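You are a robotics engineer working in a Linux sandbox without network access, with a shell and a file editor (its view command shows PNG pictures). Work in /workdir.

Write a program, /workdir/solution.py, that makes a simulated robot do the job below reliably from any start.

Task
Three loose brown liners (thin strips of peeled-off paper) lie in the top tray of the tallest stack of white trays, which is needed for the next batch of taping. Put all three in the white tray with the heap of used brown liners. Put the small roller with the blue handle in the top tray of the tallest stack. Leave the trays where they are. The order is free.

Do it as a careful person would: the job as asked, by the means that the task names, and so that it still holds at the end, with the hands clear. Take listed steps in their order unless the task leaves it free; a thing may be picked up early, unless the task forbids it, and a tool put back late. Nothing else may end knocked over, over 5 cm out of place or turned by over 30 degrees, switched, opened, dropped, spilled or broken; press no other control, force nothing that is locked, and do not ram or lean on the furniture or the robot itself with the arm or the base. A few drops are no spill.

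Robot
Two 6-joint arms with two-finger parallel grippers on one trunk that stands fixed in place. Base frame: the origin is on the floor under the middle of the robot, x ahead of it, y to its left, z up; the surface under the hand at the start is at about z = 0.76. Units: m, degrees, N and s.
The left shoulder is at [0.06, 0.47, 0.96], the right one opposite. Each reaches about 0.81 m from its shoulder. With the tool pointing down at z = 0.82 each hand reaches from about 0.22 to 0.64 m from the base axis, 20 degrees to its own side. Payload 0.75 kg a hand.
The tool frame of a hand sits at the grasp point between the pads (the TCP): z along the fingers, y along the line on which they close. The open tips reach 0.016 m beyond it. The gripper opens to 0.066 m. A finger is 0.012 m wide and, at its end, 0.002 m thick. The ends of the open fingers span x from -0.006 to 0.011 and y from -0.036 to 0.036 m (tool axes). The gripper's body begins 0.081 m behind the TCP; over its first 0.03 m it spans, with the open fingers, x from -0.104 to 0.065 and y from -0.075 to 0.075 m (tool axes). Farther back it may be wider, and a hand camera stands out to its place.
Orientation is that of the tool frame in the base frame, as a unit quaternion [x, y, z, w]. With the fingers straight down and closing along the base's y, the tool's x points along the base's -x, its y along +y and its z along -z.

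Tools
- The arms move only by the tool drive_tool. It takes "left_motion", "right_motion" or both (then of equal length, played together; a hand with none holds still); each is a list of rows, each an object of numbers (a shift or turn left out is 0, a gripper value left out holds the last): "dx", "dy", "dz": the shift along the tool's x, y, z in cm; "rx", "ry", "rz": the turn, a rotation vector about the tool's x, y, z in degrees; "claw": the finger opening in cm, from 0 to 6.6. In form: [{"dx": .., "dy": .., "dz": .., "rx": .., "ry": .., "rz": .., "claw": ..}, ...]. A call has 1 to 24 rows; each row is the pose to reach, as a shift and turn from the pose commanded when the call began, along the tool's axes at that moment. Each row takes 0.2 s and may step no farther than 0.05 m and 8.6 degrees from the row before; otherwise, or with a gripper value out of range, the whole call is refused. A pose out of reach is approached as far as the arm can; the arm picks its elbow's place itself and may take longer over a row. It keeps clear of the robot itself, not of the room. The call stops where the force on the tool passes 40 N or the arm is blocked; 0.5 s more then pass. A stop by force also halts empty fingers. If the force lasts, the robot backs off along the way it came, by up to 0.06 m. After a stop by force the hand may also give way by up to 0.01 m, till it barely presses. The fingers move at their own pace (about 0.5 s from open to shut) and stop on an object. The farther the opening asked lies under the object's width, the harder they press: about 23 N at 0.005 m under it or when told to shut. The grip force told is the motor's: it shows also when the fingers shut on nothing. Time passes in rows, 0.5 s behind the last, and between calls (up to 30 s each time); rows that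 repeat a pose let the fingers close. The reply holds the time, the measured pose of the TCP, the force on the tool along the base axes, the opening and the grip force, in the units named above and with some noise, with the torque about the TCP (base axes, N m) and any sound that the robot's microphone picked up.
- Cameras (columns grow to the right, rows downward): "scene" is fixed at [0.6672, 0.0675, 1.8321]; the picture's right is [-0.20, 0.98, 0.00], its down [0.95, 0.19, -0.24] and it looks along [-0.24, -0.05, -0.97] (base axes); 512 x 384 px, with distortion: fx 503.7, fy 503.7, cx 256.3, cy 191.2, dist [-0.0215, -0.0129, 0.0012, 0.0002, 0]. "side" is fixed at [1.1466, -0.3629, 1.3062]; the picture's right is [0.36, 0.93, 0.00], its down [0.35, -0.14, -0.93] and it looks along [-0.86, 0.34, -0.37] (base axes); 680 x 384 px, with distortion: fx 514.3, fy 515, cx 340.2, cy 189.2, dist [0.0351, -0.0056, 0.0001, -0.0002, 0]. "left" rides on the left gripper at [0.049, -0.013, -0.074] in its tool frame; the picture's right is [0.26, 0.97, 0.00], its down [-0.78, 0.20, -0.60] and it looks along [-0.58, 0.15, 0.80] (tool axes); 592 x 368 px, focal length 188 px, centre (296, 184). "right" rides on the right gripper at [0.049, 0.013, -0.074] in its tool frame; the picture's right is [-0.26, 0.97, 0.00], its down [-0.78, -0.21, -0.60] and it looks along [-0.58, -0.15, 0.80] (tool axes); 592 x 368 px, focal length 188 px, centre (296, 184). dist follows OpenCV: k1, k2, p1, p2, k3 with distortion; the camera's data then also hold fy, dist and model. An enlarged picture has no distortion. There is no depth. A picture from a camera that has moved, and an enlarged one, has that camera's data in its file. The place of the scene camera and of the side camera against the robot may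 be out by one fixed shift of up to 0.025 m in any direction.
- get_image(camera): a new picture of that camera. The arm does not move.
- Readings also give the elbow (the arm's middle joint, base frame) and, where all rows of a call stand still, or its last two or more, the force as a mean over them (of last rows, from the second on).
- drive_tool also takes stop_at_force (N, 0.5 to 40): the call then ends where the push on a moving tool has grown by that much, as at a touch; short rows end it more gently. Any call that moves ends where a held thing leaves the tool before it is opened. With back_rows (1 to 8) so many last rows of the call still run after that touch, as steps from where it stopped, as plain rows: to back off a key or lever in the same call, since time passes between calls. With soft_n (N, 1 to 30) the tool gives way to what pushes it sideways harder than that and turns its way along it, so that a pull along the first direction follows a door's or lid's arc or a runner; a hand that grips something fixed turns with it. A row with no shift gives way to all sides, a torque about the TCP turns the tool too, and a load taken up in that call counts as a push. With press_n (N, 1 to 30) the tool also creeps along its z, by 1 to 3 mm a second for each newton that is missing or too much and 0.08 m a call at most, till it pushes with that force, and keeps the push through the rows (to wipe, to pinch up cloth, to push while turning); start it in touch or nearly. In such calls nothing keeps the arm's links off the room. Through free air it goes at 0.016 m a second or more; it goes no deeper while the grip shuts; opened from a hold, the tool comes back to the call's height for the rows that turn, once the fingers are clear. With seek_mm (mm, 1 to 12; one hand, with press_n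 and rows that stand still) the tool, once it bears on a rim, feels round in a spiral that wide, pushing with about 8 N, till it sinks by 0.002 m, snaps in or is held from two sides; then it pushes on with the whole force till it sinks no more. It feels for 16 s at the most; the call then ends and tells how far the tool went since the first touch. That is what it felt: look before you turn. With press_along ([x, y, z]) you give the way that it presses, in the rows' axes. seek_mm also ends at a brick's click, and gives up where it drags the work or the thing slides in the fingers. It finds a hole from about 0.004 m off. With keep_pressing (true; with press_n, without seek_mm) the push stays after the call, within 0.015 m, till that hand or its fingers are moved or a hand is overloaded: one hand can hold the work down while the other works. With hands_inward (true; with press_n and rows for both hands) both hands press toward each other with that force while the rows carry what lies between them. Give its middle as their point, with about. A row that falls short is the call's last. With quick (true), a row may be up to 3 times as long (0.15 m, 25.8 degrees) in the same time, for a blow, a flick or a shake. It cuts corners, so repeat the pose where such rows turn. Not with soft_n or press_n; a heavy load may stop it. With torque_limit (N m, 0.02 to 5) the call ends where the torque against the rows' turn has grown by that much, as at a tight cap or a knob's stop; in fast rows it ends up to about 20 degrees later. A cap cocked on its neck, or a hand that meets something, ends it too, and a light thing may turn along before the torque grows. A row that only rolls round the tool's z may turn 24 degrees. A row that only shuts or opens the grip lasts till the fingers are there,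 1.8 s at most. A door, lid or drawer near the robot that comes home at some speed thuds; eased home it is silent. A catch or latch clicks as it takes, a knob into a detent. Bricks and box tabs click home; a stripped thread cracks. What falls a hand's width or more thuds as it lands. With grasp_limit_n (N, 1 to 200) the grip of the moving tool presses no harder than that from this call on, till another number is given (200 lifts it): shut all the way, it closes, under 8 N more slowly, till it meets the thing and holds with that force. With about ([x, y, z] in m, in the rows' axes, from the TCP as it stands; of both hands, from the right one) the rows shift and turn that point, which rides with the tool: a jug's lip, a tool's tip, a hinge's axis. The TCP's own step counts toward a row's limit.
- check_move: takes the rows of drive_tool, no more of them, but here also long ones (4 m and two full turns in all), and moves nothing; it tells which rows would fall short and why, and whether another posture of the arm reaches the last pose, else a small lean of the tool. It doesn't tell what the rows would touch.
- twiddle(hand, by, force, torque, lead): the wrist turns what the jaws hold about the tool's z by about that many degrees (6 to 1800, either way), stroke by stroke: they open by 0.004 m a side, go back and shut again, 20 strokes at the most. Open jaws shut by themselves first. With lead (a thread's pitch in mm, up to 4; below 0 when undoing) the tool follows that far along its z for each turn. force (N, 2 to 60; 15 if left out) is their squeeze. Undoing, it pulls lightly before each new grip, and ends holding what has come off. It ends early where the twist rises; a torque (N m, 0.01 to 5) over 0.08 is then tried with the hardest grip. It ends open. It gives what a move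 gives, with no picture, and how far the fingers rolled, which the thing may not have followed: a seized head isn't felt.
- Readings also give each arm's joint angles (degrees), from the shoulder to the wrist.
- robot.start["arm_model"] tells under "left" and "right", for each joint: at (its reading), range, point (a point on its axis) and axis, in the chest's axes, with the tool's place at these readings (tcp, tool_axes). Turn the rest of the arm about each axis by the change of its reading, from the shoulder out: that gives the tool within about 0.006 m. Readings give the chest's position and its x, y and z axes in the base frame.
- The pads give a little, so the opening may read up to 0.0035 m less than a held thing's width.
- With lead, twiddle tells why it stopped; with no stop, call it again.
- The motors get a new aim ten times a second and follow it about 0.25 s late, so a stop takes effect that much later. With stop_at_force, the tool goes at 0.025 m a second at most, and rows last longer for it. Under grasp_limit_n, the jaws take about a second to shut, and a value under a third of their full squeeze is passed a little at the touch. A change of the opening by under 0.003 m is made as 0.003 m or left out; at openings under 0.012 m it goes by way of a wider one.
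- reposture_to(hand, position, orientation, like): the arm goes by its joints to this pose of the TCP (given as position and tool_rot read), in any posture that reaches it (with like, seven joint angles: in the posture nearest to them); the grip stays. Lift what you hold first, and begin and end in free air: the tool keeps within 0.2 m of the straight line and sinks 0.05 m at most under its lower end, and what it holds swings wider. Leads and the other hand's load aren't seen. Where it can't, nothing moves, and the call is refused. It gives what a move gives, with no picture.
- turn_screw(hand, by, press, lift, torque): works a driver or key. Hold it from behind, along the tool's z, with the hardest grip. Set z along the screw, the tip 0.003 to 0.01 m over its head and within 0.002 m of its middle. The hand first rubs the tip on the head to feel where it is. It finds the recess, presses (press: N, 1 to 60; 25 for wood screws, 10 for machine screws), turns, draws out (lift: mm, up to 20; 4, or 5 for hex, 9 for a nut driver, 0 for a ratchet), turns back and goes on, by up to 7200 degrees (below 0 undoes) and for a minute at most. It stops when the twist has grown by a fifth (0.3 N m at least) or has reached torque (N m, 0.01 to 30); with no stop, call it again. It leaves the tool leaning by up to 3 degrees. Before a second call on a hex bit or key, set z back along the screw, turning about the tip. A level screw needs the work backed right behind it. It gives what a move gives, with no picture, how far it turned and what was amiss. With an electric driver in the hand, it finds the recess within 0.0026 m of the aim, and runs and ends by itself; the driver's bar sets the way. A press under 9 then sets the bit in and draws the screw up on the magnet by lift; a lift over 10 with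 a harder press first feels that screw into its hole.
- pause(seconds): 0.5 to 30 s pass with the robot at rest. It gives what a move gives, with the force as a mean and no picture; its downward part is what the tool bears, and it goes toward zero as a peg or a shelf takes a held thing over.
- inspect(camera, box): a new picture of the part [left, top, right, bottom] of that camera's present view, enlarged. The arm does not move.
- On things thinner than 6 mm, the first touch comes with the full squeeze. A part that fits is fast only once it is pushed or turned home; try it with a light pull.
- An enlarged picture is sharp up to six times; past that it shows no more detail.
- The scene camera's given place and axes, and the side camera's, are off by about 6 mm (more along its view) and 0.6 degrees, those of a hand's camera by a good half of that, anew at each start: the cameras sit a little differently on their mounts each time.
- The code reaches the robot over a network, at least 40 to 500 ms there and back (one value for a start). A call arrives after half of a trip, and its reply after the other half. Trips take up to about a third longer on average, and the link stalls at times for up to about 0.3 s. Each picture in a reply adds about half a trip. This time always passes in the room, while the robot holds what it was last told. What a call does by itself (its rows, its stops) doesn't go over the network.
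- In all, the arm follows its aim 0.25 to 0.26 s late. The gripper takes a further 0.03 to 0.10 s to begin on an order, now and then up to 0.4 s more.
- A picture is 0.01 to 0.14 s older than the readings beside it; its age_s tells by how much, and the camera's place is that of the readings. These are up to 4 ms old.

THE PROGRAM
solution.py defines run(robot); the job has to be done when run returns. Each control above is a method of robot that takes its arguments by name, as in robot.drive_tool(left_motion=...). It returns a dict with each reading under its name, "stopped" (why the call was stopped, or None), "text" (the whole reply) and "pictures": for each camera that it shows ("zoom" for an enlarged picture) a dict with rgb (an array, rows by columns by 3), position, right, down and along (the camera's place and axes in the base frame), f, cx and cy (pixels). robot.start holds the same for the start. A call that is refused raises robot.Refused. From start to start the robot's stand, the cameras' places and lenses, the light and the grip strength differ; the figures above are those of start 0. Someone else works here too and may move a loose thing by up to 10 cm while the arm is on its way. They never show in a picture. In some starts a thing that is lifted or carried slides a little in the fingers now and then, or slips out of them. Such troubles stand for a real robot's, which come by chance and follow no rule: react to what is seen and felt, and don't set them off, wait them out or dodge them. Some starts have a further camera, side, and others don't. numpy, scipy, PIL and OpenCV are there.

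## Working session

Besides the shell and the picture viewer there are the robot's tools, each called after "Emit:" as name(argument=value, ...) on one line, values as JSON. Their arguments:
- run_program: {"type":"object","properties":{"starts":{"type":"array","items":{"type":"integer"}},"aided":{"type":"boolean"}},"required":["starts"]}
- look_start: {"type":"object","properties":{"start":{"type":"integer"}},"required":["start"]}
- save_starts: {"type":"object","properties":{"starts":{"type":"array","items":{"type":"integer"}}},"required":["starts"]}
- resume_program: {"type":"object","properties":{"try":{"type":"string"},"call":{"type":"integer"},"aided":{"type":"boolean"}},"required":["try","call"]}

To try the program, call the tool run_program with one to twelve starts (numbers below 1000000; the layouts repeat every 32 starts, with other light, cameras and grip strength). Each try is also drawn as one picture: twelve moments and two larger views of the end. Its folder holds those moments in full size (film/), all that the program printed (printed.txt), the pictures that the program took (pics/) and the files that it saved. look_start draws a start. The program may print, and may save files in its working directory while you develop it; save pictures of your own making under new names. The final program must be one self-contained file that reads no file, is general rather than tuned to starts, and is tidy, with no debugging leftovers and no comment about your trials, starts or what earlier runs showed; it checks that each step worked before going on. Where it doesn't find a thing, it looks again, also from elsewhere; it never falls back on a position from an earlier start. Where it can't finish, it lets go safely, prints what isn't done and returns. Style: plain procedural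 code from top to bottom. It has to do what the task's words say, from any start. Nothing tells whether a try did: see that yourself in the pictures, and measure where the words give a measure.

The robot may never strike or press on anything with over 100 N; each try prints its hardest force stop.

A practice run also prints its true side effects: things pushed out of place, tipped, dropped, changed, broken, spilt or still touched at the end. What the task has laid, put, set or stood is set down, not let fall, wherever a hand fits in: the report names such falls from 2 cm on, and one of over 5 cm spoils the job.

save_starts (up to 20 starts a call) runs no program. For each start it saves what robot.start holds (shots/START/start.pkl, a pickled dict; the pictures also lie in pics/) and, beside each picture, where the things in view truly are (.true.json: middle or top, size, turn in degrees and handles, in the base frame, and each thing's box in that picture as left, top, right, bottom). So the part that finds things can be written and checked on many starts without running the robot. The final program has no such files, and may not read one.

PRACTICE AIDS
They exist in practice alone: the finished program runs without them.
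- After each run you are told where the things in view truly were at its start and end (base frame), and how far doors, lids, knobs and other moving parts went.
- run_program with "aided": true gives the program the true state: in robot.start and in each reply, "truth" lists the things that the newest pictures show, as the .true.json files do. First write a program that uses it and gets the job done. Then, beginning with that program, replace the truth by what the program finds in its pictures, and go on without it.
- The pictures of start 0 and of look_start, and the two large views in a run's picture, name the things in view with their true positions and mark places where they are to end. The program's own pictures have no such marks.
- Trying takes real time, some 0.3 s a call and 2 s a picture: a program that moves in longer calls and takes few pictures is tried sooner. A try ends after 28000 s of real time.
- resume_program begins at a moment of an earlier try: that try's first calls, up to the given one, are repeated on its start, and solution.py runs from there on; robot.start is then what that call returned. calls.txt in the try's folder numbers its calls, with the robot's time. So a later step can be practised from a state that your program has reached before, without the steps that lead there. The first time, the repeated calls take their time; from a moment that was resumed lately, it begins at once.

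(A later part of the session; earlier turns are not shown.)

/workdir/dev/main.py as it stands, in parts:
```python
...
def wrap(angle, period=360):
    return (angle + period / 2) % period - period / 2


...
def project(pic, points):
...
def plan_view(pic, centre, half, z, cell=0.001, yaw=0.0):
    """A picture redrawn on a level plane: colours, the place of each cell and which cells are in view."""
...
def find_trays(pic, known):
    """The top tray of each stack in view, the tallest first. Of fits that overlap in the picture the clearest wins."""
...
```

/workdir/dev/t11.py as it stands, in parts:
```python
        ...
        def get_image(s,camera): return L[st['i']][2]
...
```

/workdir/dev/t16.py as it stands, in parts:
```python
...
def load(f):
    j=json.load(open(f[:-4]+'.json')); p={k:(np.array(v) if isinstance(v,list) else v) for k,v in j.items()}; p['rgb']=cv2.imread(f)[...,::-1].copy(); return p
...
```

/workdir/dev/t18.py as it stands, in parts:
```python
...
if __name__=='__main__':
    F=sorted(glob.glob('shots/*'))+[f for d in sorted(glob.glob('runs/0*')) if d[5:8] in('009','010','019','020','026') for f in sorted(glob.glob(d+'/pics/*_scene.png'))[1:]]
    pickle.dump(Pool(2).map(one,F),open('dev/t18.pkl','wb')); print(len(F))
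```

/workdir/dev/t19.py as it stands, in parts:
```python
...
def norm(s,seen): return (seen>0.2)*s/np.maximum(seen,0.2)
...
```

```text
truly, at the end (base frame, m): used liner middle [0.341, 0.28, 0.767], its own corners [[0.325, 0.301, 0.763], [0.349, 0.254, 0.763], [0.362, 0.263, 0.764], [0.33, 0.304, 0.764]], 59% lying open; liner tray middle [0.402, 0.299, 0.768], turned -92.0 degrees; used liner middle [0.285, 0.275, 0.774], its own corners [[0.263, 0.307, 0.763], [0.275, 0.256, 0.79], [0.295, 0.248, 0.796], [0.26, 0.296, 0.781]], 53% lying open; used liner middle [0.34, 0.334, 0.776], its own corners [[0.319, 0.341, 0.791], [0.344, 0.312, 0.768], [0.36, 0.32, 0.781], [0.326, 0.342, 0.796]], 60% lying open; tape roller middle [0.294, -0.004, 0.928], turned -94.0 degrees; work tray middle [0.394, -0.024, 0.925], turned -93.0 degrees; swollen battery pack middle [0.393, -0.566, 0.765], turned 1.0 degrees; large tray middle [0.452, 0.667, 0.795], turned -89.0 degrees; large battery tray middle [0.451, 0.668, 0.781], turned -89.0 degrees; laid tape strip middle [0.363, 0.925, 0.86], turned -93.0 degrees; large battery tray middle [0.45, 0.668, 0.768], turned -89.0 degrees; laid tape strip middle [0.445, -0.526, 0.766], turned 1.0 degrees; plain battery pack middle [0.327, 0.979, 0.857], turned -93.0 degrees; lead of pack b one one one middle [0.467, -0.503, 0.762], turned to -0.0 degrees (shut 0.0, open 90.0); left tray middle [0.434, 0.961, 0.859], turned -93.0 degrees; battery tray middle [0.434, 0.961, 0.846], turned -93.0 degrees
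truly, parts that move: lead of pack b one zero two turns from 0 (shut) to 90 (open) degrees: -0.8 at the start, -0.8 to -0.8 on the way, -0.8 at the end; roller wheel turns from 0 (shut) to 360 (open) degrees: -0 at the start, -0 to 2.3 on the way, 2.3 at the end; left margin of the part-used tape sheet turns from 0 (shut) to 90 (open) degrees: -0 at the start, -0 to -0 on the way, -0 at the end; lead of pack b one one one turns from 0 (shut) to 90 (open) degrees: -0 at the start, -0 to -0 on the way, -0 at the end

start 616431: the program ran to its end; ended at 272 s after 159 calls; force stops 0; side effects: none; picture: runs/028_start616431/film.png
truly, at the start (base frame, m): used liner middle [0.467, 0.017, 0.92], its own corners [[0.479, 0.042, 0.922], [0.44, 0.008, 0.92], [0.454, -0.009, 0.92], [0.494, 0.026, 0.922]], 100% lying open; liner tray middle [0.51, 0.304, 0.768], turned -84.0 degrees; used liner middle [0.626, 0.026, 0.921], its own corners [[0.58, 0.048, 0.919], [0.657, -0.013, 0.926], [0.671, 0.005, 0.926], [0.593, 0.066, 0.919]], 100% lying open; used liner middle [0.477, -0.072, 0.921], its own corners [[0.469, -0.039, 0.92], [0.463, -0.102, 0.924], [0.485, -0.104, 0.924], [0.491, -0.041, 0.92]], 100% lying open; tape roller middle [0.516, -0.315, 0.811], turned -83.0 degrees; work tray middle [0.553, -0.016, 0.925], turned -85.0 degrees; battery tray middle [0.552, -0.016, 0.912], turned -85.0 degrees; battery tray middle [0.553, -0.015, 0.899], turned -85.0 degrees; battery tray middle [0.553, -0.015, 0.886], turned -85.0 degrees; battery tray middle [0.554, -0.015, 0.873], turned -85.0 degrees; battery tray middle [0.553, -0.015, 0.86], turned -85.0 degrees; battery tray middle [0.553, -0.015, 0.847], turned -85.0 degrees; battery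 tray middle [0.553, -0.015, 0.834], turned -85.0 degrees; piece of clear film middle [0.382, 0.146, 0.767], its own corners [[0.368, 0.123, 0.763], [0.399, 0.133, 0.761], [0.398, 0.161, 0.76], [0.386, 0.146, 0.761]], 56% lying open; battery tray middle [0.554, -0.015, 0.821], turned -85.0 degrees; battery tray middle [0.553, -0.015, 0.808], turned -85.0 degrees
truly, at the end (base frame, m): used liner middle [0.441, 0.316, 0.768], its own corners [[0.42, 0.334, 0.771], [0.446, 0.291, 0.763], [0.464, 0.303, 0.763], [0.431, 0.334, 0.763]], 69% lying open; liner tray middle [0.51, 0.304, 0.768], turned -84.0 degrees; used liner middle [0.411, 0.278, 0.767], its own corners [[0.403, 0.326, 0.763], [0.398, 0.23, 0.764], [0.42, 0.229, 0.764], [0.416, 0.327, 0.764]], 83% lying open; used liner middle [0.447, 0.252, 0.77], its own corners [[0.433, 0.279, 0.774], [0.445, 0.228, 0.78], [0.466, 0.232, 0.776], [0.446, 0.28, 0.763]], 58% lying open; tape roller middle [0.448, -0.02, 0.928], turned -86.0 degrees; work tray middle [0.549, -0.017, 0.925], turned -85.0 degrees; large tray middle [0.508, 0.676, 0.795], turned -81.0 degrees; large battery tray middle [0.507, 0.676, 0.781], turned -81.0 degrees; large battery tray middle [0.506, 0.676, 0.768], turned -81.0 degrees; side tray middle [0.148, 0.803, 0.698], turned 3.0 degrees; left tray middle [0.448, 0.964, 0.859], turned -85.0 degrees; battery tray middle [0.448, 0.964, 0.846], turned -85.0 degrees; battery tray middle [0.447, 0.964, 0.833], turned -85.0 degrees; battery tray middle [0.448, 0.964, 0.82], turned -85.0 degrees
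truly, parts that move: roller wheel turns from 0 (shut) to 360 (open) degrees: -0 at the start, -5.1 to 2.5 on the way, -5.1 at the end; left margin of the part-used tape sheet turns from 0 (shut) to 90 (open) degrees: -0 at the start, -0 to -0 on the way, -0 at the end

start 358996: the program ran to its end; ended at 299 s after 154 calls; force stops 0; side effects: none; picture: runs/028_start358996/film.png
truly, at the start (base frame, m): used liner middle [0.31, 0.02, 0.92], its own corners [[0.325, 0.044, 0.922], [0.282, 0.014, 0.92], [0.295, -0.004, 0.92], [0.338, 0.026, 0.922]], 100% lying open; liner tray middle [0.381, 0.301, 0.768], turned -89.0 degrees; used liner middle [0.469, 0.014, 0.921], its own corners [[0.426, 0.041, 0.919], [0.497, -0.028, 0.926], [0.512, -0.012, 0.926], [0.441, 0.057, 0.919]], 100% lying open; used liner middle [0.312, -0.07, 0.921], its own corners [[0.307, -0.036, 0.92], [0.295, -0.099, 0.924], [0.317, -0.103, 0.924], [0.329, -0.04, 0.92]], 100% lying open; tape roller middle [0.327, -0.315, 0.811], turned -89.0 degrees; work tray middle [0.393, -0.021, 0.925], turned -90.0 degrees; battery tray middle [0.392, -0.021, 0.912], turned -90.0 degrees; battery tray middle [0.393, -0.02, 0.899], turned -91.0 degrees; battery tray middle [0.393, -0.02, 0.886], turned -91.0 degrees; battery tray middle [0.394, -0.02, 0.873], turned -91.0 degrees; battery tray middle [0.393, -0.02, 0.86], turned -91.0 degrees; battery tray middle [0.393, -0.02, 0.847], turned -91.0 degrees; battery tray middle [0.393, -0.02, 0.834], turned -91.0 degrees; battery tray middle [0.394, -0.02, 0.821], turned -91.0 degrees; battery tray middle [0.393, -0.021, 0.808], turned -91.0 degrees; battery tray middle [0.393, -0.021, 0.795], turned -91.0 degrees
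truly, at the end (base frame, m): used liner middle [0.306, 0.285, 0.768], its own corners [[0.302, 0.3, 0.765], [0.298, 0.261, 0.763], [0.307, 0.259, 0.764], [0.318, 0.299, 0.774]], 38% lying open; liner tray middle [0.381, 0.301, 0.768], turned -89.0 degrees; used liner middle [0.273, 0.291, 0.77], its own corners [[0.27, 0.339, 0.763], [0.273, 0.263, 0.79], [0.284, 0.251, 0.776], [0.292, 0.334, 0.763]], 72% lying open; used liner middle [0.303, 0.349, 0.77], its own corners [[0.278, 0.361, 0.766], [0.305, 0.339, 0.781], [0.315, 0.356, 0.772], [0.283, 0.366, 0.763]], 50% lying open; tape roller middle [0.291, -0.001, 0.928], turned -93.0 degrees; work tray middle [0.388, -0.022, 0.925], turned -91.0 degrees; large tray middle [0.414, 0.672, 0.795], turned -86.0 degrees; large battery tray middle [0.413, 0.672, 0.781], turned -86.0 degrees; large battery tray middle [0.412, 0.672, 0.768], turned -86.0 degrees; swollen battery pack middle [0.413, -0.563, 0.765], turned 3.0 degrees; plain battery pack middle [0.275, 0.978, 0.857], turned -90.0 degrees; laid tape strip middle [0.463, -0.521, 0.766], turned 3.0 degrees; left tray middle [0.382, 0.965, 0.859], turned -90.0 degrees; battery tray middle [0.382, 0.965, 0.846], turned -91.0 degrees; backing paper middle [0.278, 1.014, 0.862], its own corners [[0.316, 1.188, 0.815], [0.141, 0.887, 0.834], [0.236, 0.825, 0.869], [0.422, 1.13, 0.834]], 98% lying open; battery tray middle [0.381, 0.965, 0.833], turned -91.0 degrees
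truly, parts that move: lead of pack b one zero two turns from 0 (shut) to 90 (open) degrees: -0.8 at the start, -0.8 to -0.8 on the way, -0.8 at the end; roller wheel turns from 0 (shut) to 360 (open) degrees: -0 at the start, -3 to 1.5 on the way, -2.8 at the end; left margin of the part-used tape sheet turns from 0 (shut) to 90 (open) degrees: -0 at the start, -0 to -0 on the way, -0 at the end

start 720484: the program ran to its end; ended at 319 s after 158 calls; force stops 0; side effects: none; picture: runs/028_start720484/film.png
truly, at the start (base frame, m): used liner middle [0.441, 0.021, 0.92], its own corners [[0.459, 0.043, 0.922], [0.413, 0.017, 0.92], [0.424, -0.002, 0.92], [0.469, 0.024, 0.922]], 100% lying open; liner tray middle [0.541, 0.293, 0.768], turned -95.0 degrees; used liner middle [0.599, -0.002, 0.921], its own corners [[0.558, 0.029, 0.919], [0.622, -0.046, 0.926], [0.639, -0.032, 0.926], [0.575, 0.044, 0.919]], 100% lying open; used liner middle [0.434, -0.069, 0.921], its own corners [[0.432, -0.035, 0.92], [0.414, -0.096, 0.924], [0.435, -0.102, 0.924], [0.453, -0.041, 0.92]], 100% lying open; tape roller middle [0.424, -0.314, 0.811], turned -95.0 degrees; work tray middle [0.519, -0.028, 0.925], turned -96.0 degrees; battery tray middle [0.518, -0.028, 0.912], turned -96.0 degrees; battery tray middle [0.519, -0.028, 0.899], turned -97.0 degrees; battery tray middle [0.52, -0.028, 0.886], turned -97.0 degrees; battery tray middle [0.52, -0.028, 0.873], turned -97.0 degrees; battery tray middle [0.52, -0.028, 0.86], turned -97.0 degrees; battery tray middle [0.519, -0.028, 0.847], turned -97.0 degrees; battery tray middle [0.52, -0.028, 0.834], turned -97.0 degrees; battery tray middle [0.521, -0.028, 0.821], turned -97.0 degrees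; battery tray middle [0.52, -0.028, 0.808], turned -97.0 degrees; battery tray middle [0.519, -0.028, 0.795], turned -97.0 degrees
truly, at the end (base frame, m): used liner middle [0.453, 0.351, 0.771], its own corners [[0.459, 0.367, 0.776], [0.433, 0.352, 0.763], [0.433, 0.349, 0.765], [0.459, 0.349, 0.788]], 36% lying open; liner tray middle [0.541, 0.293, 0.768], turned -95.0 degrees; used liner middle [0.463, 0.281, 0.767], its own corners [[0.467, 0.33, 0.764], [0.441, 0.235, 0.765], [0.463, 0.23, 0.765], [0.478, 0.328, 0.764]], 88% lying open; used liner middle [0.424, 0.324, 0.772], its own corners [[0.424, 0.349, 0.786], [0.409, 0.312, 0.776], [0.428, 0.308, 0.785], [0.431, 0.35, 0.765]], 44% lying open; tape roller middle [0.421, -0.017, 0.928], turned -97.0 degrees; work tray middle [0.516, -0.028, 0.925], turned -97.0 degrees; swollen battery pack middle [0.483, -0.57, 0.765], turned -3.0 degrees; laid tape strip middle [0.537, -0.533, 0.766], turned -3.0 degrees
truly, parts that move: roller wheel turns from 0 (shut) to 360 (open) degrees: -0 at the start, -8.3 to -0 on the way, -8.3 at the end; left margin of the part-used tape sheet turns from 0 (shut) to 90 (open) degrees: -0 at the start, -0 to -0 on the way, -0 at the end

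start 191861: the program ran to its end; ended at 243 s after 135 calls; force stops 0; side effects: none; picture: runs/028_start191861/film.png
truly, at the start (base frame, m): used liner middle [0.33, 0.013, 0.92], its own corners [[0.344, 0.037, 0.922], [0.302, 0.006, 0.92], [0.315, -0.012, 0.92], [0.357, 0.019, 0.922]], 100% lying open; liner tray middle [0.394, 0.296, 0.768], turned -88.0 degrees; used liner middle [0.489, 0.01, 0.921], its own corners [[0.445, 0.036, 0.919], [0.518, -0.031, 0.926], [0.533, -0.014, 0.926], [0.46, 0.052, 0.919]], 100% lying open; used liner middle [0.334, -0.077, 0.921], its own corners [[0.328, -0.044, 0.92], [0.318, -0.106, 0.924], [0.339, -0.11, 0.924], [0.35, -0.047, 0.92]], 100% lying open; tape roller middle [0.355, -0.322, 0.811], turned -87.0 degrees; work tray middle [0.413, -0.026, 0.925], turned -89.0 degrees; battery tray middle [0.412, -0.026, 0.912], turned -89.0 degrees; battery tray middle [0.413, -0.026, 0.899], turned -89.0 degrees; battery tray middle [0.414, -0.026, 0.886], turned -89.0 degrees; battery tray middle [0.415, -0.026, 0.873], turned -89.0 degrees; battery tray middle [0.414, -0.026, 0.86], turned -89.0 degrees; battery tray middle [0.413, -0.026, 0.847], turned -89.0 degrees; battery tray middle [0.414, -0.026, 0.834], turned -89.0 degrees; battery tray middle [0.415, -0.026, 0.821], turned -89.0 degrees; battery tray middle [0.414, -0.026, 0.808], turned -89.0 degrees; battery tray middle [0.413, -0.026, 0.795], turned -89.0 degrees
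truly, at the end (base frame, m): used liner middle [0.301, 0.288, 0.767], its own corners [[0.277, 0.299, 0.763], [0.321, 0.269, 0.763], [0.328, 0.283, 0.764], [0.28, 0.303, 0.764]], 56% lying open; liner tray middle [0.394, 0.296, 0.768], turned -88.0 degrees; used liner middle [0.304, 0.315, 0.774], its own corners [[0.294, 0.349, 0.766], [0.279, 0.304, 0.765], [0.28, 0.297, 0.786], [0.293, 0.343, 0.787]], 45% lying open; used liner middle [0.319, 0.244, 0.772], its own corners [[0.293, 0.238, 0.768], [0.326, 0.249, 0.793], [0.331, 0.264, 0.778], [0.295, 0.245, 0.763]], 46% lying open; tape roller middle [0.317, -0.027, 0.928], turned -89.0 degrees; work tray middle [0.421, -0.026, 0.925], turned -90.0 degrees; large tray middle [0.418, 0.666, 0.795], turned -85.0 degrees; large battery tray middle [0.417, 0.667, 0.781], turned -85.0 degrees; laid tape strip middle [0.311, 0.918, 0.86], turned -89.0 degrees; large battery tray middle [0.416, 0.667, 0.768], turned -85.0 degrees; swollen battery pack middle [0.447, -0.568, 0.765], turned 5.0 degrees; plain battery pack middle [0.271, 0.969, 0.857], turned -89.0 degrees; left tray middle [0.379, 0.958, 0.859], turned -89.0 degrees; battery tray middle [0.379, 0.958, 0.846], turned -89.0 degrees; battery tray middle [0.378, 0.958, 0.833], turned -89.0 degrees; backing paper middle [0.274, 1.006, 0.862], its own corners [[0.308, 1.18, 0.815], [0.14, 0.875, 0.834], [0.237, 0.816, 0.869], [0.415, 1.125, 0.834]], 98% lying open
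truly, parts that move: lead of pack b one zero two turns from 0 (shut) to 90 (open) degrees: -0.8 at the start, -0.8 to -0.8 on the way, -0.8 at the end; roller wheel turns from 0 (shut) to 360 (open) degrees: -0 at the start, -0 to 2.2 on the way, 2.2 at the end; lead of pack b one one one turns from 0 (shut) to 90 (open) degrees: -0 at the start, -0 to -0 on the way, -0 at the end; left margin of the part-used tape sheet turns from 0 (shut) to 90 (open) degrees: -0 at the start, -0 to -0 on the way, -0 at the end

start 669705: the program ran to its end; ended at 247 s after 137 calls; force stops 0; side effects: none; picture: runs/028_start669705/film.png
truly, at the start (base frame, m): used liner middle [0.318, -0.005, 0.92], its own corners [[0.333, 0.019, 0.922], [0.29, -0.011, 0.92], [0.302, -0.029, 0.92], [0.345, 0.001, 0.922]], 100% lying open; liner tray middle [0.39, 0.276, 0.768], turned -90.0 degrees; used liner middle [0.477, -0.012, 0.921], its own corners [[0.433, 0.015, 0.919], [0.504, -0.054, 0.926], [0.52, -0.038, 0.926], [0.449, 0.03, 0.919]], 100% lying open; used liner middle [0.319, -0.095, 0.921], its own corners [[0.314, -0.062, 0.92], [0.302, -0.124, 0.924], [0.324, -0.128, 0.924], [0.336, -0.066, 0.92]], 100% lying open; tape roller middle [0.333, -0.34, 0.811], turned -89.0 degrees; work tray middle [0.4, -0.046, 0.925], turned -91.0 degrees; battery tray middle [0.399, -0.047, 0.912], turned -91.0 degrees; battery tray middle [0.4, -0.046, 0.899], turned -91.0 degrees; battery tray middle [0.401, -0.046, 0.886], turned -91.0 degrees; battery tray middle [0.401, -0.046, 0.873], turned -91.0 degrees; battery tray middle [0.401, -0.046, 0.86], turned -91.0 degrees; battery tray middle [0.4, -0.046, 0.847], turned -91.0 degrees; battery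 tray middle [0.401, -0.046, 0.834], turned -91.0 degrees; battery tray middle [0.402, -0.046, 0.821], turned -91.0 degrees; battery tray middle [0.401, -0.046, 0.808], turned -91.0 degrees; battery tray middle [0.4, -0.046, 0.795], turned -91.0 degrees
truly, at the end (base frame, m): used liner middle [0.3, 0.276, 0.767], its own corners [[0.294, 0.302, 0.767], [0.317, 0.255, 0.763], [0.309, 0.252, 0.775], [0.291, 0.301, 0.772]], 62% lying open; liner tray middle [0.39, 0.276, 0.768], turned -90.0 degrees; used liner middle [0.333, 0.298, 0.77], its own corners [[0.322, 0.344, 0.763], [0.339, 0.261, 0.789], [0.358, 0.266, 0.779], [0.338, 0.343, 0.764]], 59% lying open; used liner middle [0.312, 0.225, 0.769], its own corners [[0.284, 0.212, 0.77], [0.34, 0.223, 0.777], [0.336, 0.244, 0.772], [0.282, 0.221, 0.771]], 69% lying open; tape roller middle [0.304, -0.031, 0.928], turned -91.0 degrees; work tray middle [0.406, -0.047, 0.925], turned -91.0 degrees; large tray middle [0.425, 0.646, 0.795], turned -87.0 degrees; large battery tray middle [0.424, 0.646, 0.781], turned -86.0 degrees; large battery tray middle [0.423, 0.646, 0.768], turned -87.0 degrees; swollen battery pack middle [0.417, -0.589, 0.765], turned 3.0 degrees; plain battery pack middle [0.288, 0.953, 0.857], turned -91.0 degrees; left tray middle [0.395, 0.939, 0.859], turned -91.0 degrees; battery tray middle [0.395, 0.939, 0.846], turned -91.0 degrees; backing paper middle [0.291, 0.989, 0.862], its own corners [[0.331, 1.162, 0.815], [0.154, 0.863, 0.834], [0.248, 0.8, 0.869], [0.436, 1.104, 0.834]], 98% lying open; battery tray middle [0.394, 0.939, 0.833], turned -91.0 degrees; laid tape strip middle [0.467, -0.547, 0.766], turned 3.0 degrees
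truly, parts that move: lead of pack b one zero two turns from 0 (shut) to 90 (open) degrees: -0.8 at the start, -0.8 to -0.8 on the way, -0.8 at the end; roller wheel turns from 0 (shut) to 360 (open) degrees: -0 at the start, -0.9 to 0.1 on the way, 0.1 at the end; left margin of the part-used tape sheet turns from 0 (shut) to 90 (open) degrees: -0 at the start, -0 to -0 on the way, -0 at the end
```

```bash
cd /workdir; for d in runs/028_*; do echo "$d: $(cat $d/printed.txt | head -3)"; done; ls runs/028_start765501; head -5 runs/028_start765501/calls.txt; grep -il "stop\|left the" runs/028_*/calls.txt; grep -i "stop" runs/028_*/calls.txt | cut -c1-220 | head -30
```

```text
runs/028_start16191: 
runs/028_start191861: 
runs/028_start288284: 
runs/028_start358996: 
runs/028_start379186: 
runs/028_start572362: 
runs/028_start616431: 
runs/028_start669705: 
runs/028_start720484: 
runs/028_start725510: 
runs/028_start765501: 
runs/028_start882619: 
calls.txt
film
film.png
pics
printed.txt
solution.py
1 3.8 s drive_tool
2 9.3 s drive_tool
3 10.4 s drive_tool
4 10.6 s get_image
5 13.0 s inspect
```

```bash
cd /workdir && cat > dev/endviews.py <<'EOF'
import sys,glob,cv2,numpy as np
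sys.path.insert(0,'dev'); import main as M; from t16 import load
tiles=[]
for d in sys.argv[1:]:
    fs=sorted(glob.glob(d+'/pics/*.png')); k=max(i for i,f in enumerate(fs) if f.endswith('_scene.png'))
    p=load(fs[k]); tr=M.find_trays(p,[]); s=min(tr,key=lambda t:abs(t[1]+0.04)); h=min(tr,key=lambda t:np.linalg.norm(t[:2]-s[:2]-(0,.32)))
    Z=[load(f) for f in fs[k+1:] if 'zoom' in f]; ims=[]
    for t in (h,s):
        z=min(Z,key=lambda z:np.linalg.norm(M.project(z,t[:3])/z['rgb'].shape[1::-1]-.5))
        rgb,_,_=M.plan_view(z,t,M.TRAY_HALF+0.01,t[2],0.0012,M.wrap(t[3],90)); ims.append(rgb[::-1,::-1,::-1].astype(np.uint8))
    im=np.hstack(ims).copy(); cv2.putText(im,d.split('start')[1],(240,20),0,0.6,(0,0,255),2); tiles.append(np.pad(im,((2,2),(2,2),(0,0))))
while len(tiles)%3: tiles.append(tiles[0]*0)
cv2.imwrite('view/ends.png',np.vstack([np.hstack(tiles[i:i+3]) for i in range(0,len(tiles),3)]))
EOF
python dev/endviews.py runs/028_*
```

```text
(no output)
```

View /workdir/view/ends.png

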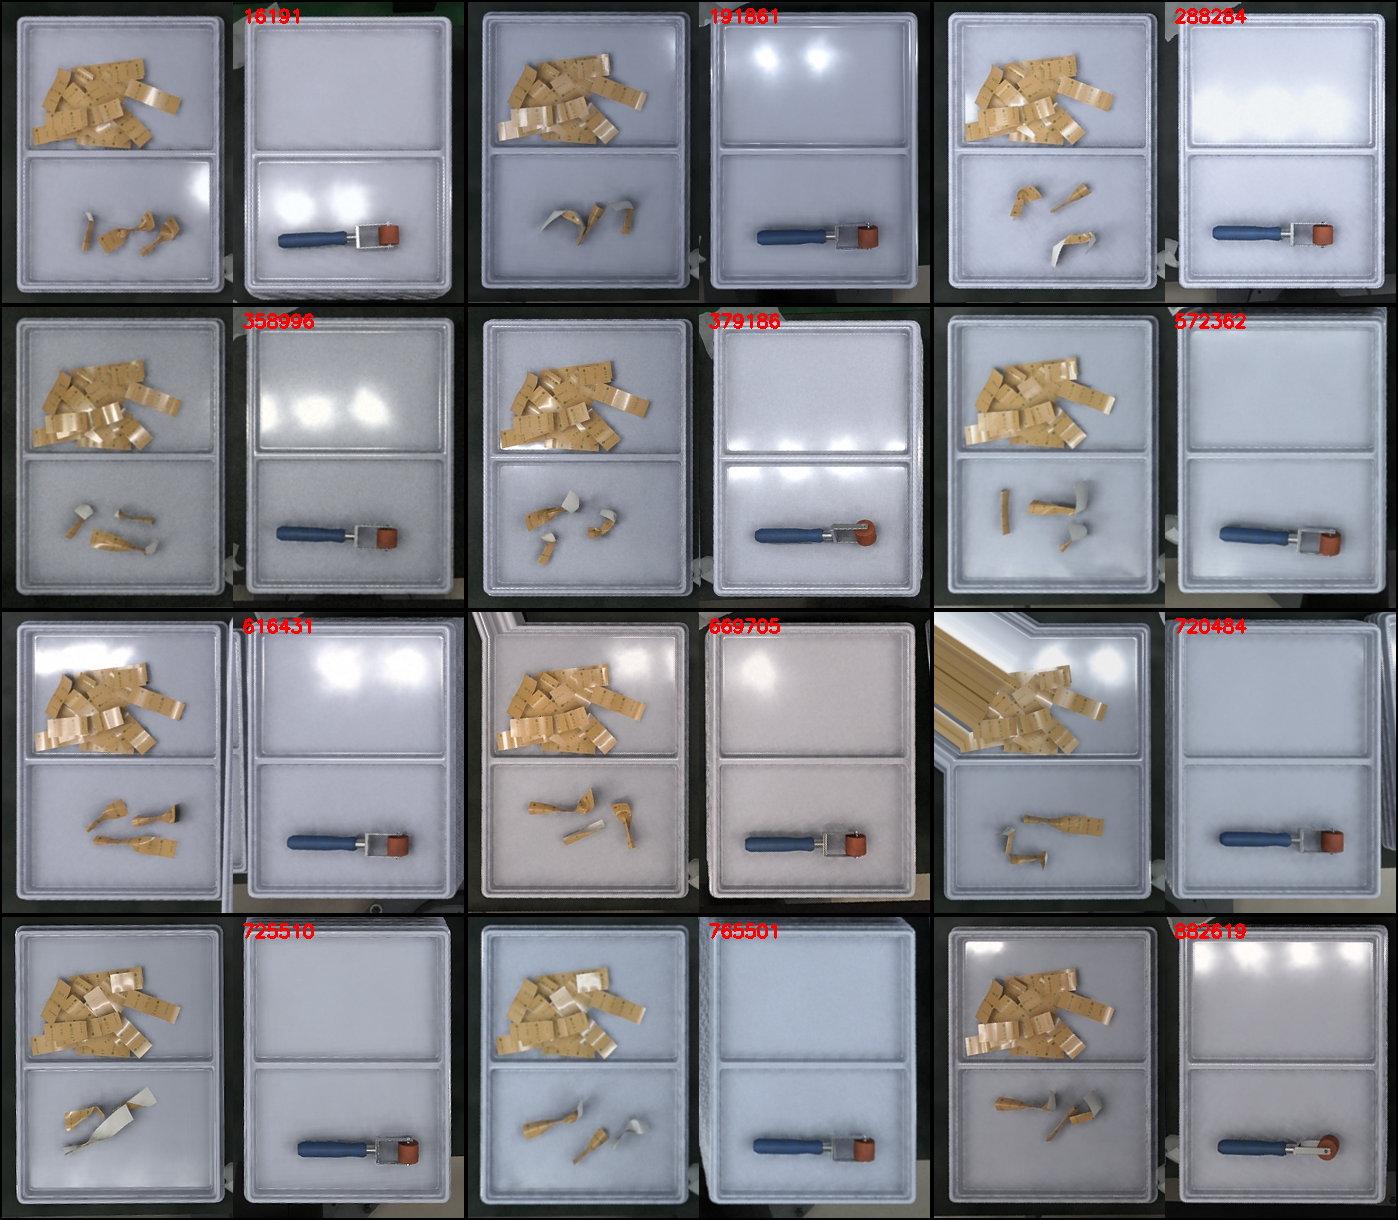

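```bash
cd /workdir && cat > dev/attempts.py <<'EOF'
import sys,glob,os,json,numpy as np
for d in sys.argv[1:]:
    fs=sorted(glob.glob(d+'/pics/*.png'),key=lambda f:int(os.path.basename(f).split('_')[0]))
    s=''.join({'scene':'|','left':'l','right':'r','zoom':'','side':'S'}[os.path.basename(f)[:-4].split('_')[1]] for f in fs if not os.path.basename(f).startswith('000'))
    print(d.split('start')[1].ljust(7),s)
EOF
python dev/attempts.py runs/028_*; ls runs/028_start572362/pics | grep png | tr '\n' ' '; echo; awk '{printf "%s:%s%s ", $1,$2,($4=="drive_tool"?"":"*")}' runs/028_start765501/calls.txt
```

```text
16191   |llll|llllll|llllll|rrrrr|
191861  |llll|llll|llll|rrr|
288284  |llll|llll|llll|rrr|
358996  |llll|llllll|llll|rrr|
379186  |llll|llll|llll|rrrrr|rrrrr|
572362  |llll|llll|llll|rrr|rrr|rrr|
616431  |llllll|llll|llll|rrrrr|
669705  |llll|llll|llll|rrr|
720484  |llllll|llllll|llll|rrr|
725510  |llllll|llllll|llll|rrr|
765501  |llll|llll|llll|rrr|
882619  |llll|llll|llll|rrr|rrr|
000_left.png 000_right.png 000_scene.png 000_side.png 004_scene.png 005_zoom.png 006_zoom.png 007_zoom.png 011_left.png 014_left.png 022_left.png 026_left.png 046_scene.png 047_zoom.png 048_zoom.png 049_zoom.png 054_left.png 056_left.png 063_left.png 066_left.png 089_scene.png 090_zoom.png 091_zoom.png 092_zoom.png 097_left.png 099_left.png 106_left.png 110_left.png 132_scene.png 133_zoom.png 134_zoom.png 135_zoom.png 139_right.png 141_right.png 145_right.png 154_scene.png 155_zoom.png 156_zoom.png 157_zoom.png 161_right.png 163_right.png 169_right.png 177_scene.png 178_zoom.png 179_zoom.png 180_zoom.png 183_right.png 186_right.png 193_right.png 211_scene.png 212_zoom.png 213_zoom.png 214_zoom.png 
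1:3.8 2:9.3 3:10.4 4:10.6* 5:13.0* 6:13.3* 7:13.5* 8:13.8* 9:23.6 10:25.4 11:26.2 12:26.4* 13:28.5 14:28.7* 15:29.7 16:32.8 17:34.6 18:36.9 19:39.2 20:39.3* 21:41.9 22:43.8 23:43.9* 24:45.1 25:49.8 26:51.9 27:53.3 28:56.4 29:58.3 30:60.6 31:62.8 32:65.1 33:66.0 34:66.8 35:67.7 36:69.0 37:70.7 38:72.5 39:75.8 40:76.0* 41:78.4* 42:78.7* 43:79.0* 44:79.2* 45:87.3 46:88.9 47:89.8 48:90.0* 49:91.5 50:92.7 51:92.8* 52:93.9 53:97.0 54:98.9 55:99.0* 56:102.7 57:105.4 58:105.5* 59:107.3 60:111.1 61:113.4 62:114.7 63:117.8 64:119.6 65:121.9 66:124.2 67:127.0 68:127.9 69:128.8 70:130.1 71:131.6 72:132.9 73:134.6 74:136.5 75:140.9 76:141.1* 77:143.6* 78:143.9* 79:144.1* 80:144.4* 81:151.9 82:154.0 83:154.8 84:155.0* 85:156.7 86:156.9* 87:157.9 88:161.0 89:162.8 90:163.0* 91:166.2 92:168.6 93:170.2 94:170.4* 95:171.6 96:172.7 97:174.1 98:179.6 99:185.1 100:189.3 101:191.2 102:193.4 103:194.7 104:197.8 105:199.7 106:201.9 107:204.2 108:206.5 109:207.4 110:208.3 111:209.1 112:210.0 113:211.3 114:213.1 115:215.0 116:218.7 117:218.9* 118:221.4* 119:221.6* 120:221.9* 121:222.1* 122:229.6 123:231.0 124:231.2* 125:233.8 126:234.7 127:234.9* 128:236.1 129:239.2 130:241.0 131:243.3 132:243.5* 133:245.6 134:248.2 135:249.1 136:252.6 137:253.7 138:254.7 139:257.8 140:259.7 141:261.4 142:263.1 143:264.1 144:269.6 145:271.4 146:271.6* 147:274.4* 148:274.8* 149:275.0* 150:275.2* 
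```

View /workdir/runs/028_start765501/film.png

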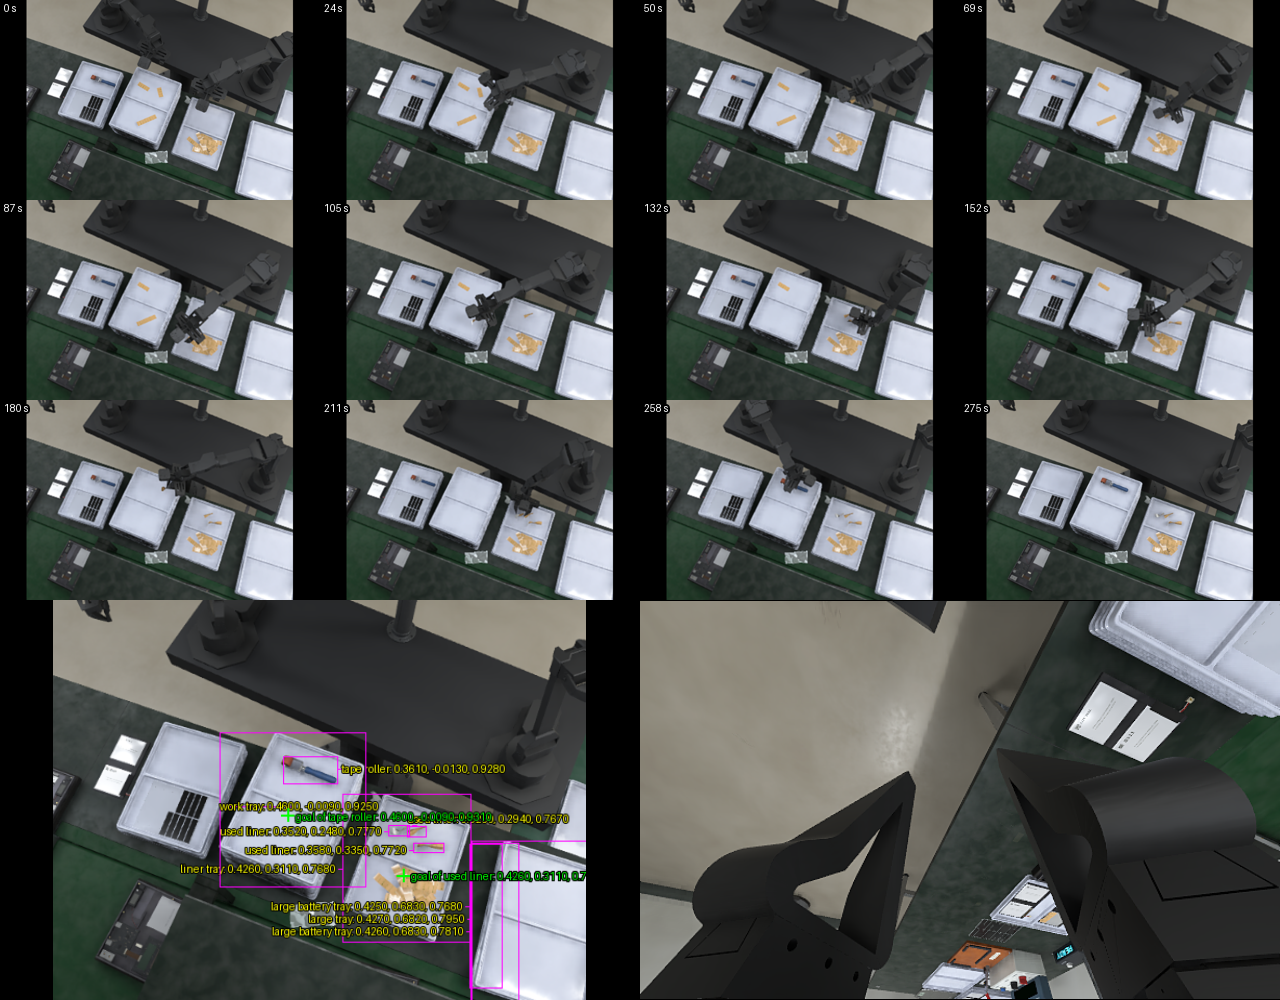

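```bash
cd /workdir; cat dev/main.py dev/wrap.py > solution.py
```

```text
(no output)
```

Emit:
run_program(starts=[765501,572362])

```text
start 765501: the program ran to its end; ended at 261 s after 146 calls; force stops 0; side effects: none; picture: runs/029_start765501/film.png
truly, at the start (base frame, m): used liner middle [0.38, 0.024, 0.92], its own corners [[0.393, 0.049, 0.922], [0.352, 0.015, 0.92], [0.367, -0.001, 0.92], [0.407, 0.033, 0.922]], 100% lying open; liner tray middle [0.426, 0.311, 0.768], turned -84.0 degrees; used liner middle [0.539, 0.032, 0.921], its own corners [[0.493, 0.055, 0.919], [0.57, -0.007, 0.926], [0.584, 0.01, 0.926], [0.507, 0.072, 0.919]], 100% lying open; used liner middle [0.389, -0.065, 0.921], its own corners [[0.381, -0.032, 0.92], [0.375, -0.095, 0.924], [0.397, -0.097, 0.924], [0.403, -0.034, 0.92]], 100% lying open; tape roller middle [0.426, -0.308, 0.811], turned -84.0 degrees; work tray middle [0.465, -0.009, 0.925], turned -86.0 degrees; battery tray middle [0.464, -0.009, 0.912], turned -86.0 degrees; battery tray middle [0.465, -0.009, 0.899], turned -86.0 degrees; battery tray middle [0.466, -0.009, 0.886], turned -86.0 degrees; battery tray middle [0.467, -0.009, 0.873], turned -86.0 degrees; battery tray middle [0.466, -0.009, 0.86], turned -86.0 degrees; battery tray middle [0.465, -0.009, 0.847], turned -86.0 degrees; battery tray middle [0.466, -0.009, 0.834], turned -86.0 degrees; battery tray middle [0.467, -0.009, 0.821], turned -86.0 degrees; piece of clear film middle [0.297, 0.154, 0.767], its own corners [[0.282, 0.131, 0.763], [0.313, 0.141, 0.761], [0.312, 0.169, 0.76], [0.3, 0.154, 0.761]], 56% lying open; battery tray middle [0.466, -0.009, 0.808], turned -86.0 degrees
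truly, at the end (base frame, m): used liner middle [0.323, 0.293, 0.767], its own corners [[0.301, 0.308, 0.764], [0.34, 0.272, 0.763], [0.35, 0.287, 0.763], [0.303, 0.311, 0.764]], 62% lying open; liner tray middle [0.426, 0.311, 0.768], turned -84.0 degrees; used liner middle [0.371, 0.336, 0.773], its own corners [[0.379, 0.367, 0.786], [0.388, 0.323, 0.791], [0.397, 0.32, 0.771], [0.389, 0.362, 0.767]], 47% lying open; used liner middle [0.349, 0.257, 0.77], its own corners [[0.32, 0.248, 0.767], [0.367, 0.256, 0.787], [0.367, 0.275, 0.777], [0.32, 0.256, 0.763]], 52% lying open; tape roller middle [0.367, -0.011, 0.928], turned -88.0 degrees; work tray middle [0.463, -0.01, 0.925], turned -86.0 degrees; large tray middle [0.427, 0.682, 0.795], turned -81.0 degrees; large battery tray middle [0.426, 0.683, 0.781], turned -81.0 degrees; large battery tray middle [0.425, 0.683, 0.768], turned -81.0 degrees; plain battery pack middle [0.262, 0.975, 0.857], turned -86.0 degrees; left tray middle [0.37, 0.971, 0.859], turned -86.0 degrees; battery tray middle [0.37, 0.971, 0.846], turned -86.0 degrees; backing paper middle [0.262, 1.012, 0.862], its own corners [[0.285, 1.188, 0.815], [0.137, 0.874, 0.834], [0.237, 0.82, 0.869], [0.395, 1.139, 0.834]], 98% lying open; battery tray middle [0.369, 0.971, 0.833], turned -86.0 degrees; battery tray middle [0.37, 0.971, 0.82], turned -86.0 degrees; battery tray middle [0.369, 0.971, 0.807], turned -85.0 degrees
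truly, parts that move: roller wheel turns from 0 (shut) to 360 (open) degrees: -0 at the start, -5.1 to 0.7 on the way, -4.8 at the end; left margin of the part-used tape sheet turns from 0 (shut) to 90 (open) degrees: -0 at the start, -0 to -0 on the way, -0 at the end

start 572362: the program ran to its end; ended at 248 s after 141 calls; force stops 0; side effects: none; picture: runs/029_start572362/film.png
truly, at the start (base frame, m): used liner middle [0.375, 0.094, 0.92], its own corners [[0.389, 0.118, 0.922], [0.347, 0.087, 0.92], [0.361, 0.069, 0.92], [0.403, 0.101, 0.922]], 100% lying open; liner tray middle [0.438, 0.377, 0.768], turned -88.0 degrees; used liner middle [0.534, 0.092, 0.921], its own corners [[0.49, 0.118, 0.919], [0.563, 0.051, 0.926], [0.578, 0.068, 0.926], [0.505, 0.134, 0.919]], 100% lying open; used liner middle [0.379, 0.004, 0.921], its own corners [[0.374, 0.037, 0.92], [0.364, -0.025, 0.924], [0.385, -0.029, 0.924], [0.395, 0.034, 0.92]], 100% lying open; tape roller middle [0.402, -0.241, 0.811], turned -87.0 degrees; work tray middle [0.459, 0.055, 0.925], turned -89.0 degrees; roller wheel middle [0.405, -0.306, 0.814], turned to -0.0 degrees (shut 0.0, open 360.0); swollen battery pack middle [0.494, -0.486, 0.765], turned 5.0 degrees; laid tape strip middle [0.543, -0.442, 0.766], turned 5.0 degrees; finished tray middle [0.49, -0.277, 0.807], turned -84.0 degrees; left margin of the part-used tape sheet middle [0.507, -0.275, 0.802], turned to -0.0 degrees (shut 0.0, open 90.0); lead of pack b one one one middle [0.563, -0.417, 0.762], turned to -0.0 degrees (shut 0.0, open 90.0); battery tray middle [0.489, -0.277, 0.794], turned -84.0 degrees; battery tray middle [0.489, -0.277, 0.781], turned -84.0 degrees; battery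 tray middle [0.458, 0.055, 0.912], turned -89.0 degrees; battery tray middle [0.489, -0.277, 0.768], turned -84.0 degrees
truly, at the end (base frame, m): used liner middle [0.362, 0.431, 0.768], its own corners [[0.388, 0.434, 0.763], [0.335, 0.435, 0.763], [0.335, 0.427, 0.765], [0.387, 0.424, 0.764]], 44% lying open; liner tray middle [0.437, 0.377, 0.768], turned -88.0 degrees; used liner middle [0.364, 0.391, 0.771], its own corners [[0.348, 0.438, 0.775], [0.361, 0.343, 0.765], [0.383, 0.346, 0.764], [0.365, 0.44, 0.778]], 79% lying open; used liner middle [0.353, 0.341, 0.771], its own corners [[0.342, 0.368, 0.77], [0.359, 0.328, 0.787], [0.374, 0.328, 0.772], [0.352, 0.368, 0.763]], 45% lying open; tape roller middle [0.357, 0.064, 0.928], turned -89.0 degrees; work tray middle [0.456, 0.055, 0.925], turned -89.0 degrees; large tray middle [0.46, 0.748, 0.795], turned -85.0 degrees; large battery tray middle [0.459, 0.749, 0.781], turned -85.0 degrees; large battery tray middle [0.458, 0.749, 0.768], turned -85.0 degrees; used liner middle [0.463, 0.453, 0.766], its own corners [[0.444, 0.484, 0.766], [0.46, 0.418, 0.769], [0.481, 0.423, 0.767], [0.466, 0.489, 0.763]], 100% lying open; swollen battery pack middle [0.494, -0.486, 0.765], turned 5.0 degrees; used liner middle [0.476, 0.443, 0.77], its own corners [[0.462, 0.469, 0.767], [0.469, 0.415, 0.777], [0.491, 0.418, 0.776], [0.483, 0.472, 0.765]], 100% lying open; used liner middle [0.476, 0.429, 0.77], its own corners [[0.456, 0.454, 0.768], [0.475, 0.398, 0.776], [0.495, 0.405, 0.774], [0.477, 0.461, 0.767]], 100% lying open
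truly, parts that move: roller wheel turns from 0 (shut) to 360 (open) degrees: -0 at the start, -5 to 0.9 on the way, -5 at the end; left margin of the part-used tape sheet turns from 0 (shut) to 90 (open) degrees: -0 at the start, -0 to -0 on the way, -0 at the end; lead of pack b one one one turns from 0 (shut) to 90 (open) degrees: -0 at the start, -0 to -0 on the way, -0 at the end; lead of pack b one zero two turns from 0 (shut) to 90 (open) degrees: -0.8 at the start, -0.8 to -0.8 on the way, -0.8 at the end
```

```bash
cd /workdir && python dev/sh2.py runs/029_*; cat > solution.py <<'EOF'
def run(robot):
    s = robot.start
    print(s.get("stopped"), {k: v for k, v in s.items() if k.startswith("left")})
    robot.get_image(camera="left"); robot.get_image(camera="scene")
EOF
awk '$1>38 && $1<118 {printf "%s:%s%s ", $1,$2,($4=="drive_tool"?"":"*")}' runs/028_start572362/calls.txt
```

```text
== runs/029_start572362 
6 sur n3 td0.921 18 l (0.39,0.10 h-322 t0) gap2.3/1N r-2 td0.763 => N
42 sur n2 td0.923 55 l (0.39,0.01 h-99 t12) gap2.9/0N r1 td0.763 => N
79 sur n1 td0.919 89 l (0.53,0.10 h-41 t21) gap2.3/1N r-0 td0.764 => N
113 sur n0 113 search_liners () td0.803 122 r (0.41,-0.23 h94 t24) gap15.0/33N r0 td0.918 => T
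141 sur n0 
== runs/029_start765501 
8 sur n3 shift[0.025, -0.003] td0.919 20 l (0.36,0.03 h-140 t0) gap2.5/0N r1 td0.777 => N
45 sur n2 td0.919 57 l (0.53,0.04 h-39 t30) STOP@58:left gap2.1/0N r0 td0.760 => N
82 sur n1 td0.916 94 l (0.39,-0.06 h-97 t33) gap2.9/0N r1 td0.762 => N
119 sur n0 119 search_liners () td0.803 128 r (0.42,-0.30 h96 t8) gap15.1/22N r-0 td0.919 => T
146 sur n0 
39:67.8* 40:68.0* 41:76.4 42:78.0 43:78.9 44:79.0* 45:81.0 46:81.1* 47:82.0 48:85.0 49:86.9 50:89.1 51:89.2* 52:92.2 53:94.0 54:94.2* 55:95.3 56:99.2 57:101.4 58:102.7 59:105.7 60:107.5 61:109.7 62:112.0 63:114.2 64:115.0 65:116.5 66:117.3 67:118.2 68:119.8 69:121.4 70:123.3 71:126.9 72:127.0* 73:129.9* 74:130.1* 75:130.2* 76:137.0 77:138.1 78:138.9 79:139.0* 80:140.6 81:140.7* 82:141.6 83:144.7 84:146.6 85:148.8 86:151.0 87:151.2* 88:154.5 89:156.3 90:156.4* 91:157.6 92:160.9 93:162.9 94:164.2 95:167.2 96:169.1 97:171.3 98:173.5 99:175.8 100:176.6 101:177.9 102:179.3 103:180.1 104:180.9 105:182.2 106:183.9 107:185.7 108:190.2 109:190.3* 110:193.2* 111:193.4* 112:193.6* 113:201.4 114:202.8 115:202.9* 116:205.8 117:205.9* 
```

Emit:
resume_program(try="028_start765501", call=97)

```text
start 765501: the program ran to its end; ended at 175 s after 2 calls; force stops 3, the hardest at 40 N; side effects: liner is still touched; picture: runs/030_start765501/film.png
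truly, at the start (base frame, m): used liner middle [0.38, 0.024, 0.92], its own corners [[0.393, 0.049, 0.922], [0.352, 0.015, 0.92], [0.367, -0.001, 0.92], [0.407, 0.033, 0.922]], 100% lying open; liner tray middle [0.426, 0.311, 0.768], turned -84.0 degrees; used liner middle [0.539, 0.032, 0.921], its own corners [[0.493, 0.055, 0.919], [0.57, -0.007, 0.926], [0.584, 0.01, 0.926], [0.507, 0.072, 0.919]], 100% lying open; used liner middle [0.389, -0.065, 0.921], its own corners [[0.381, -0.032, 0.92], [0.375, -0.095, 0.924], [0.397, -0.097, 0.924], [0.403, -0.034, 0.92]], 100% lying open; tape roller middle [0.426, -0.308, 0.811], turned -84.0 degrees; work tray middle [0.465, -0.009, 0.925], turned -86.0 degrees; battery tray middle [0.464, -0.009, 0.912], turned -86.0 degrees; battery tray middle [0.465, -0.009, 0.899], turned -86.0 degrees; battery tray middle [0.466, -0.009, 0.886], turned -86.0 degrees; battery tray middle [0.467, -0.009, 0.873], turned -86.0 degrees; battery tray middle [0.466, -0.009, 0.86], turned -86.0 degrees; battery tray middle [0.465, -0.009, 0.847], turned -86.0 degrees; battery tray middle [0.466, -0.009, 0.834], turned -86.0 degrees; battery tray middle [0.467, -0.009, 0.821], turned -86.0 degrees; piece of clear film middle [0.297, 0.154, 0.767], its own corners [[0.282, 0.131, 0.763], [0.313, 0.141, 0.761], [0.312, 0.169, 0.76], [0.3, 0.154, 0.761]], 56% lying open; battery tray middle [0.466, -0.009, 0.808], turned -86.0 degrees
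truly, at the end (base frame, m): used liner middle [0.325, 0.293, 0.767], its own corners [[0.306, 0.31, 0.763], [0.339, 0.269, 0.763], [0.35, 0.283, 0.765], [0.308, 0.313, 0.764]], 63% lying open; liner tray middle [0.426, 0.311, 0.768], turned -84.0 degrees; used liner middle [0.358, 0.335, 0.772], its own corners [[0.329, 0.372, 0.77], [0.381, 0.313, 0.794], [0.393, 0.31, 0.776], [0.345, 0.379, 0.763]], 55% lying open; used liner middle [0.363, -0.005, 1.018], its own corners [[0.36, 0.024, 1.011], [0.359, -0.024, 1.035], [0.378, -0.028, 1.025], [0.367, 0.023, 1.011]], 44% lying open; tape roller middle [0.426, -0.308, 0.811], turned -84.0 degrees; work tray middle [0.464, -0.009, 0.925], turned -86.0 degrees; battery tray middle [0.464, -0.009, 0.912], turned -86.0 degrees; battery tray middle [0.465, -0.009, 0.899], turned -86.0 degrees; battery tray middle [0.466, -0.009, 0.886], turned -86.0 degrees; battery tray middle [0.466, -0.009, 0.873], turned -86.0 degrees; battery tray middle [0.466, -0.009, 0.86], turned -86.0 degrees; battery tray middle [0.465, -0.009, 0.847], turned -86.0 degrees; battery tray middle [0.466, -0.009, 0.834], turned -86.0 degrees; battery tray middle [0.467, -0.009, 0.821], turned -86.0 degrees; battery tray middle [0.466, -0.009, 0.808], turned -86.0 degrees; battery tray middle [0.465, -0.009, 0.795], turned -86.0 degrees
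truly, parts that move: roller wheel turns from 0 (shut) to 360 (open) degrees: -0 at the start, -0 to -0 on the way, -0 at the end
stopped in row 4 (left hand): the force on the tool passed its limit at 40 N (the readings are from after the stop); the commanded pose is now the measured one {'left_position': [0.3598, 0.0022, 1.0257], 'left_tool_rot': [0.718, 0.645, -0.181, 0.19], 'left_contact_force': [1.4, -3.8, 1.7], 'left_torque': [0.16, 0.06, -0.03], 'left_finger_gap': 0.0024, 'left_grasp_force': 0.0, 'left_joint angles': [50.5, 23.9, 0.0, 68.5, 21.4, 65.4, -50.9], 'left_elbow': [0.172, 0.3341, 1.2101], "left joints allow a turn about the tool's z of": [120.0, -220.0]}
```

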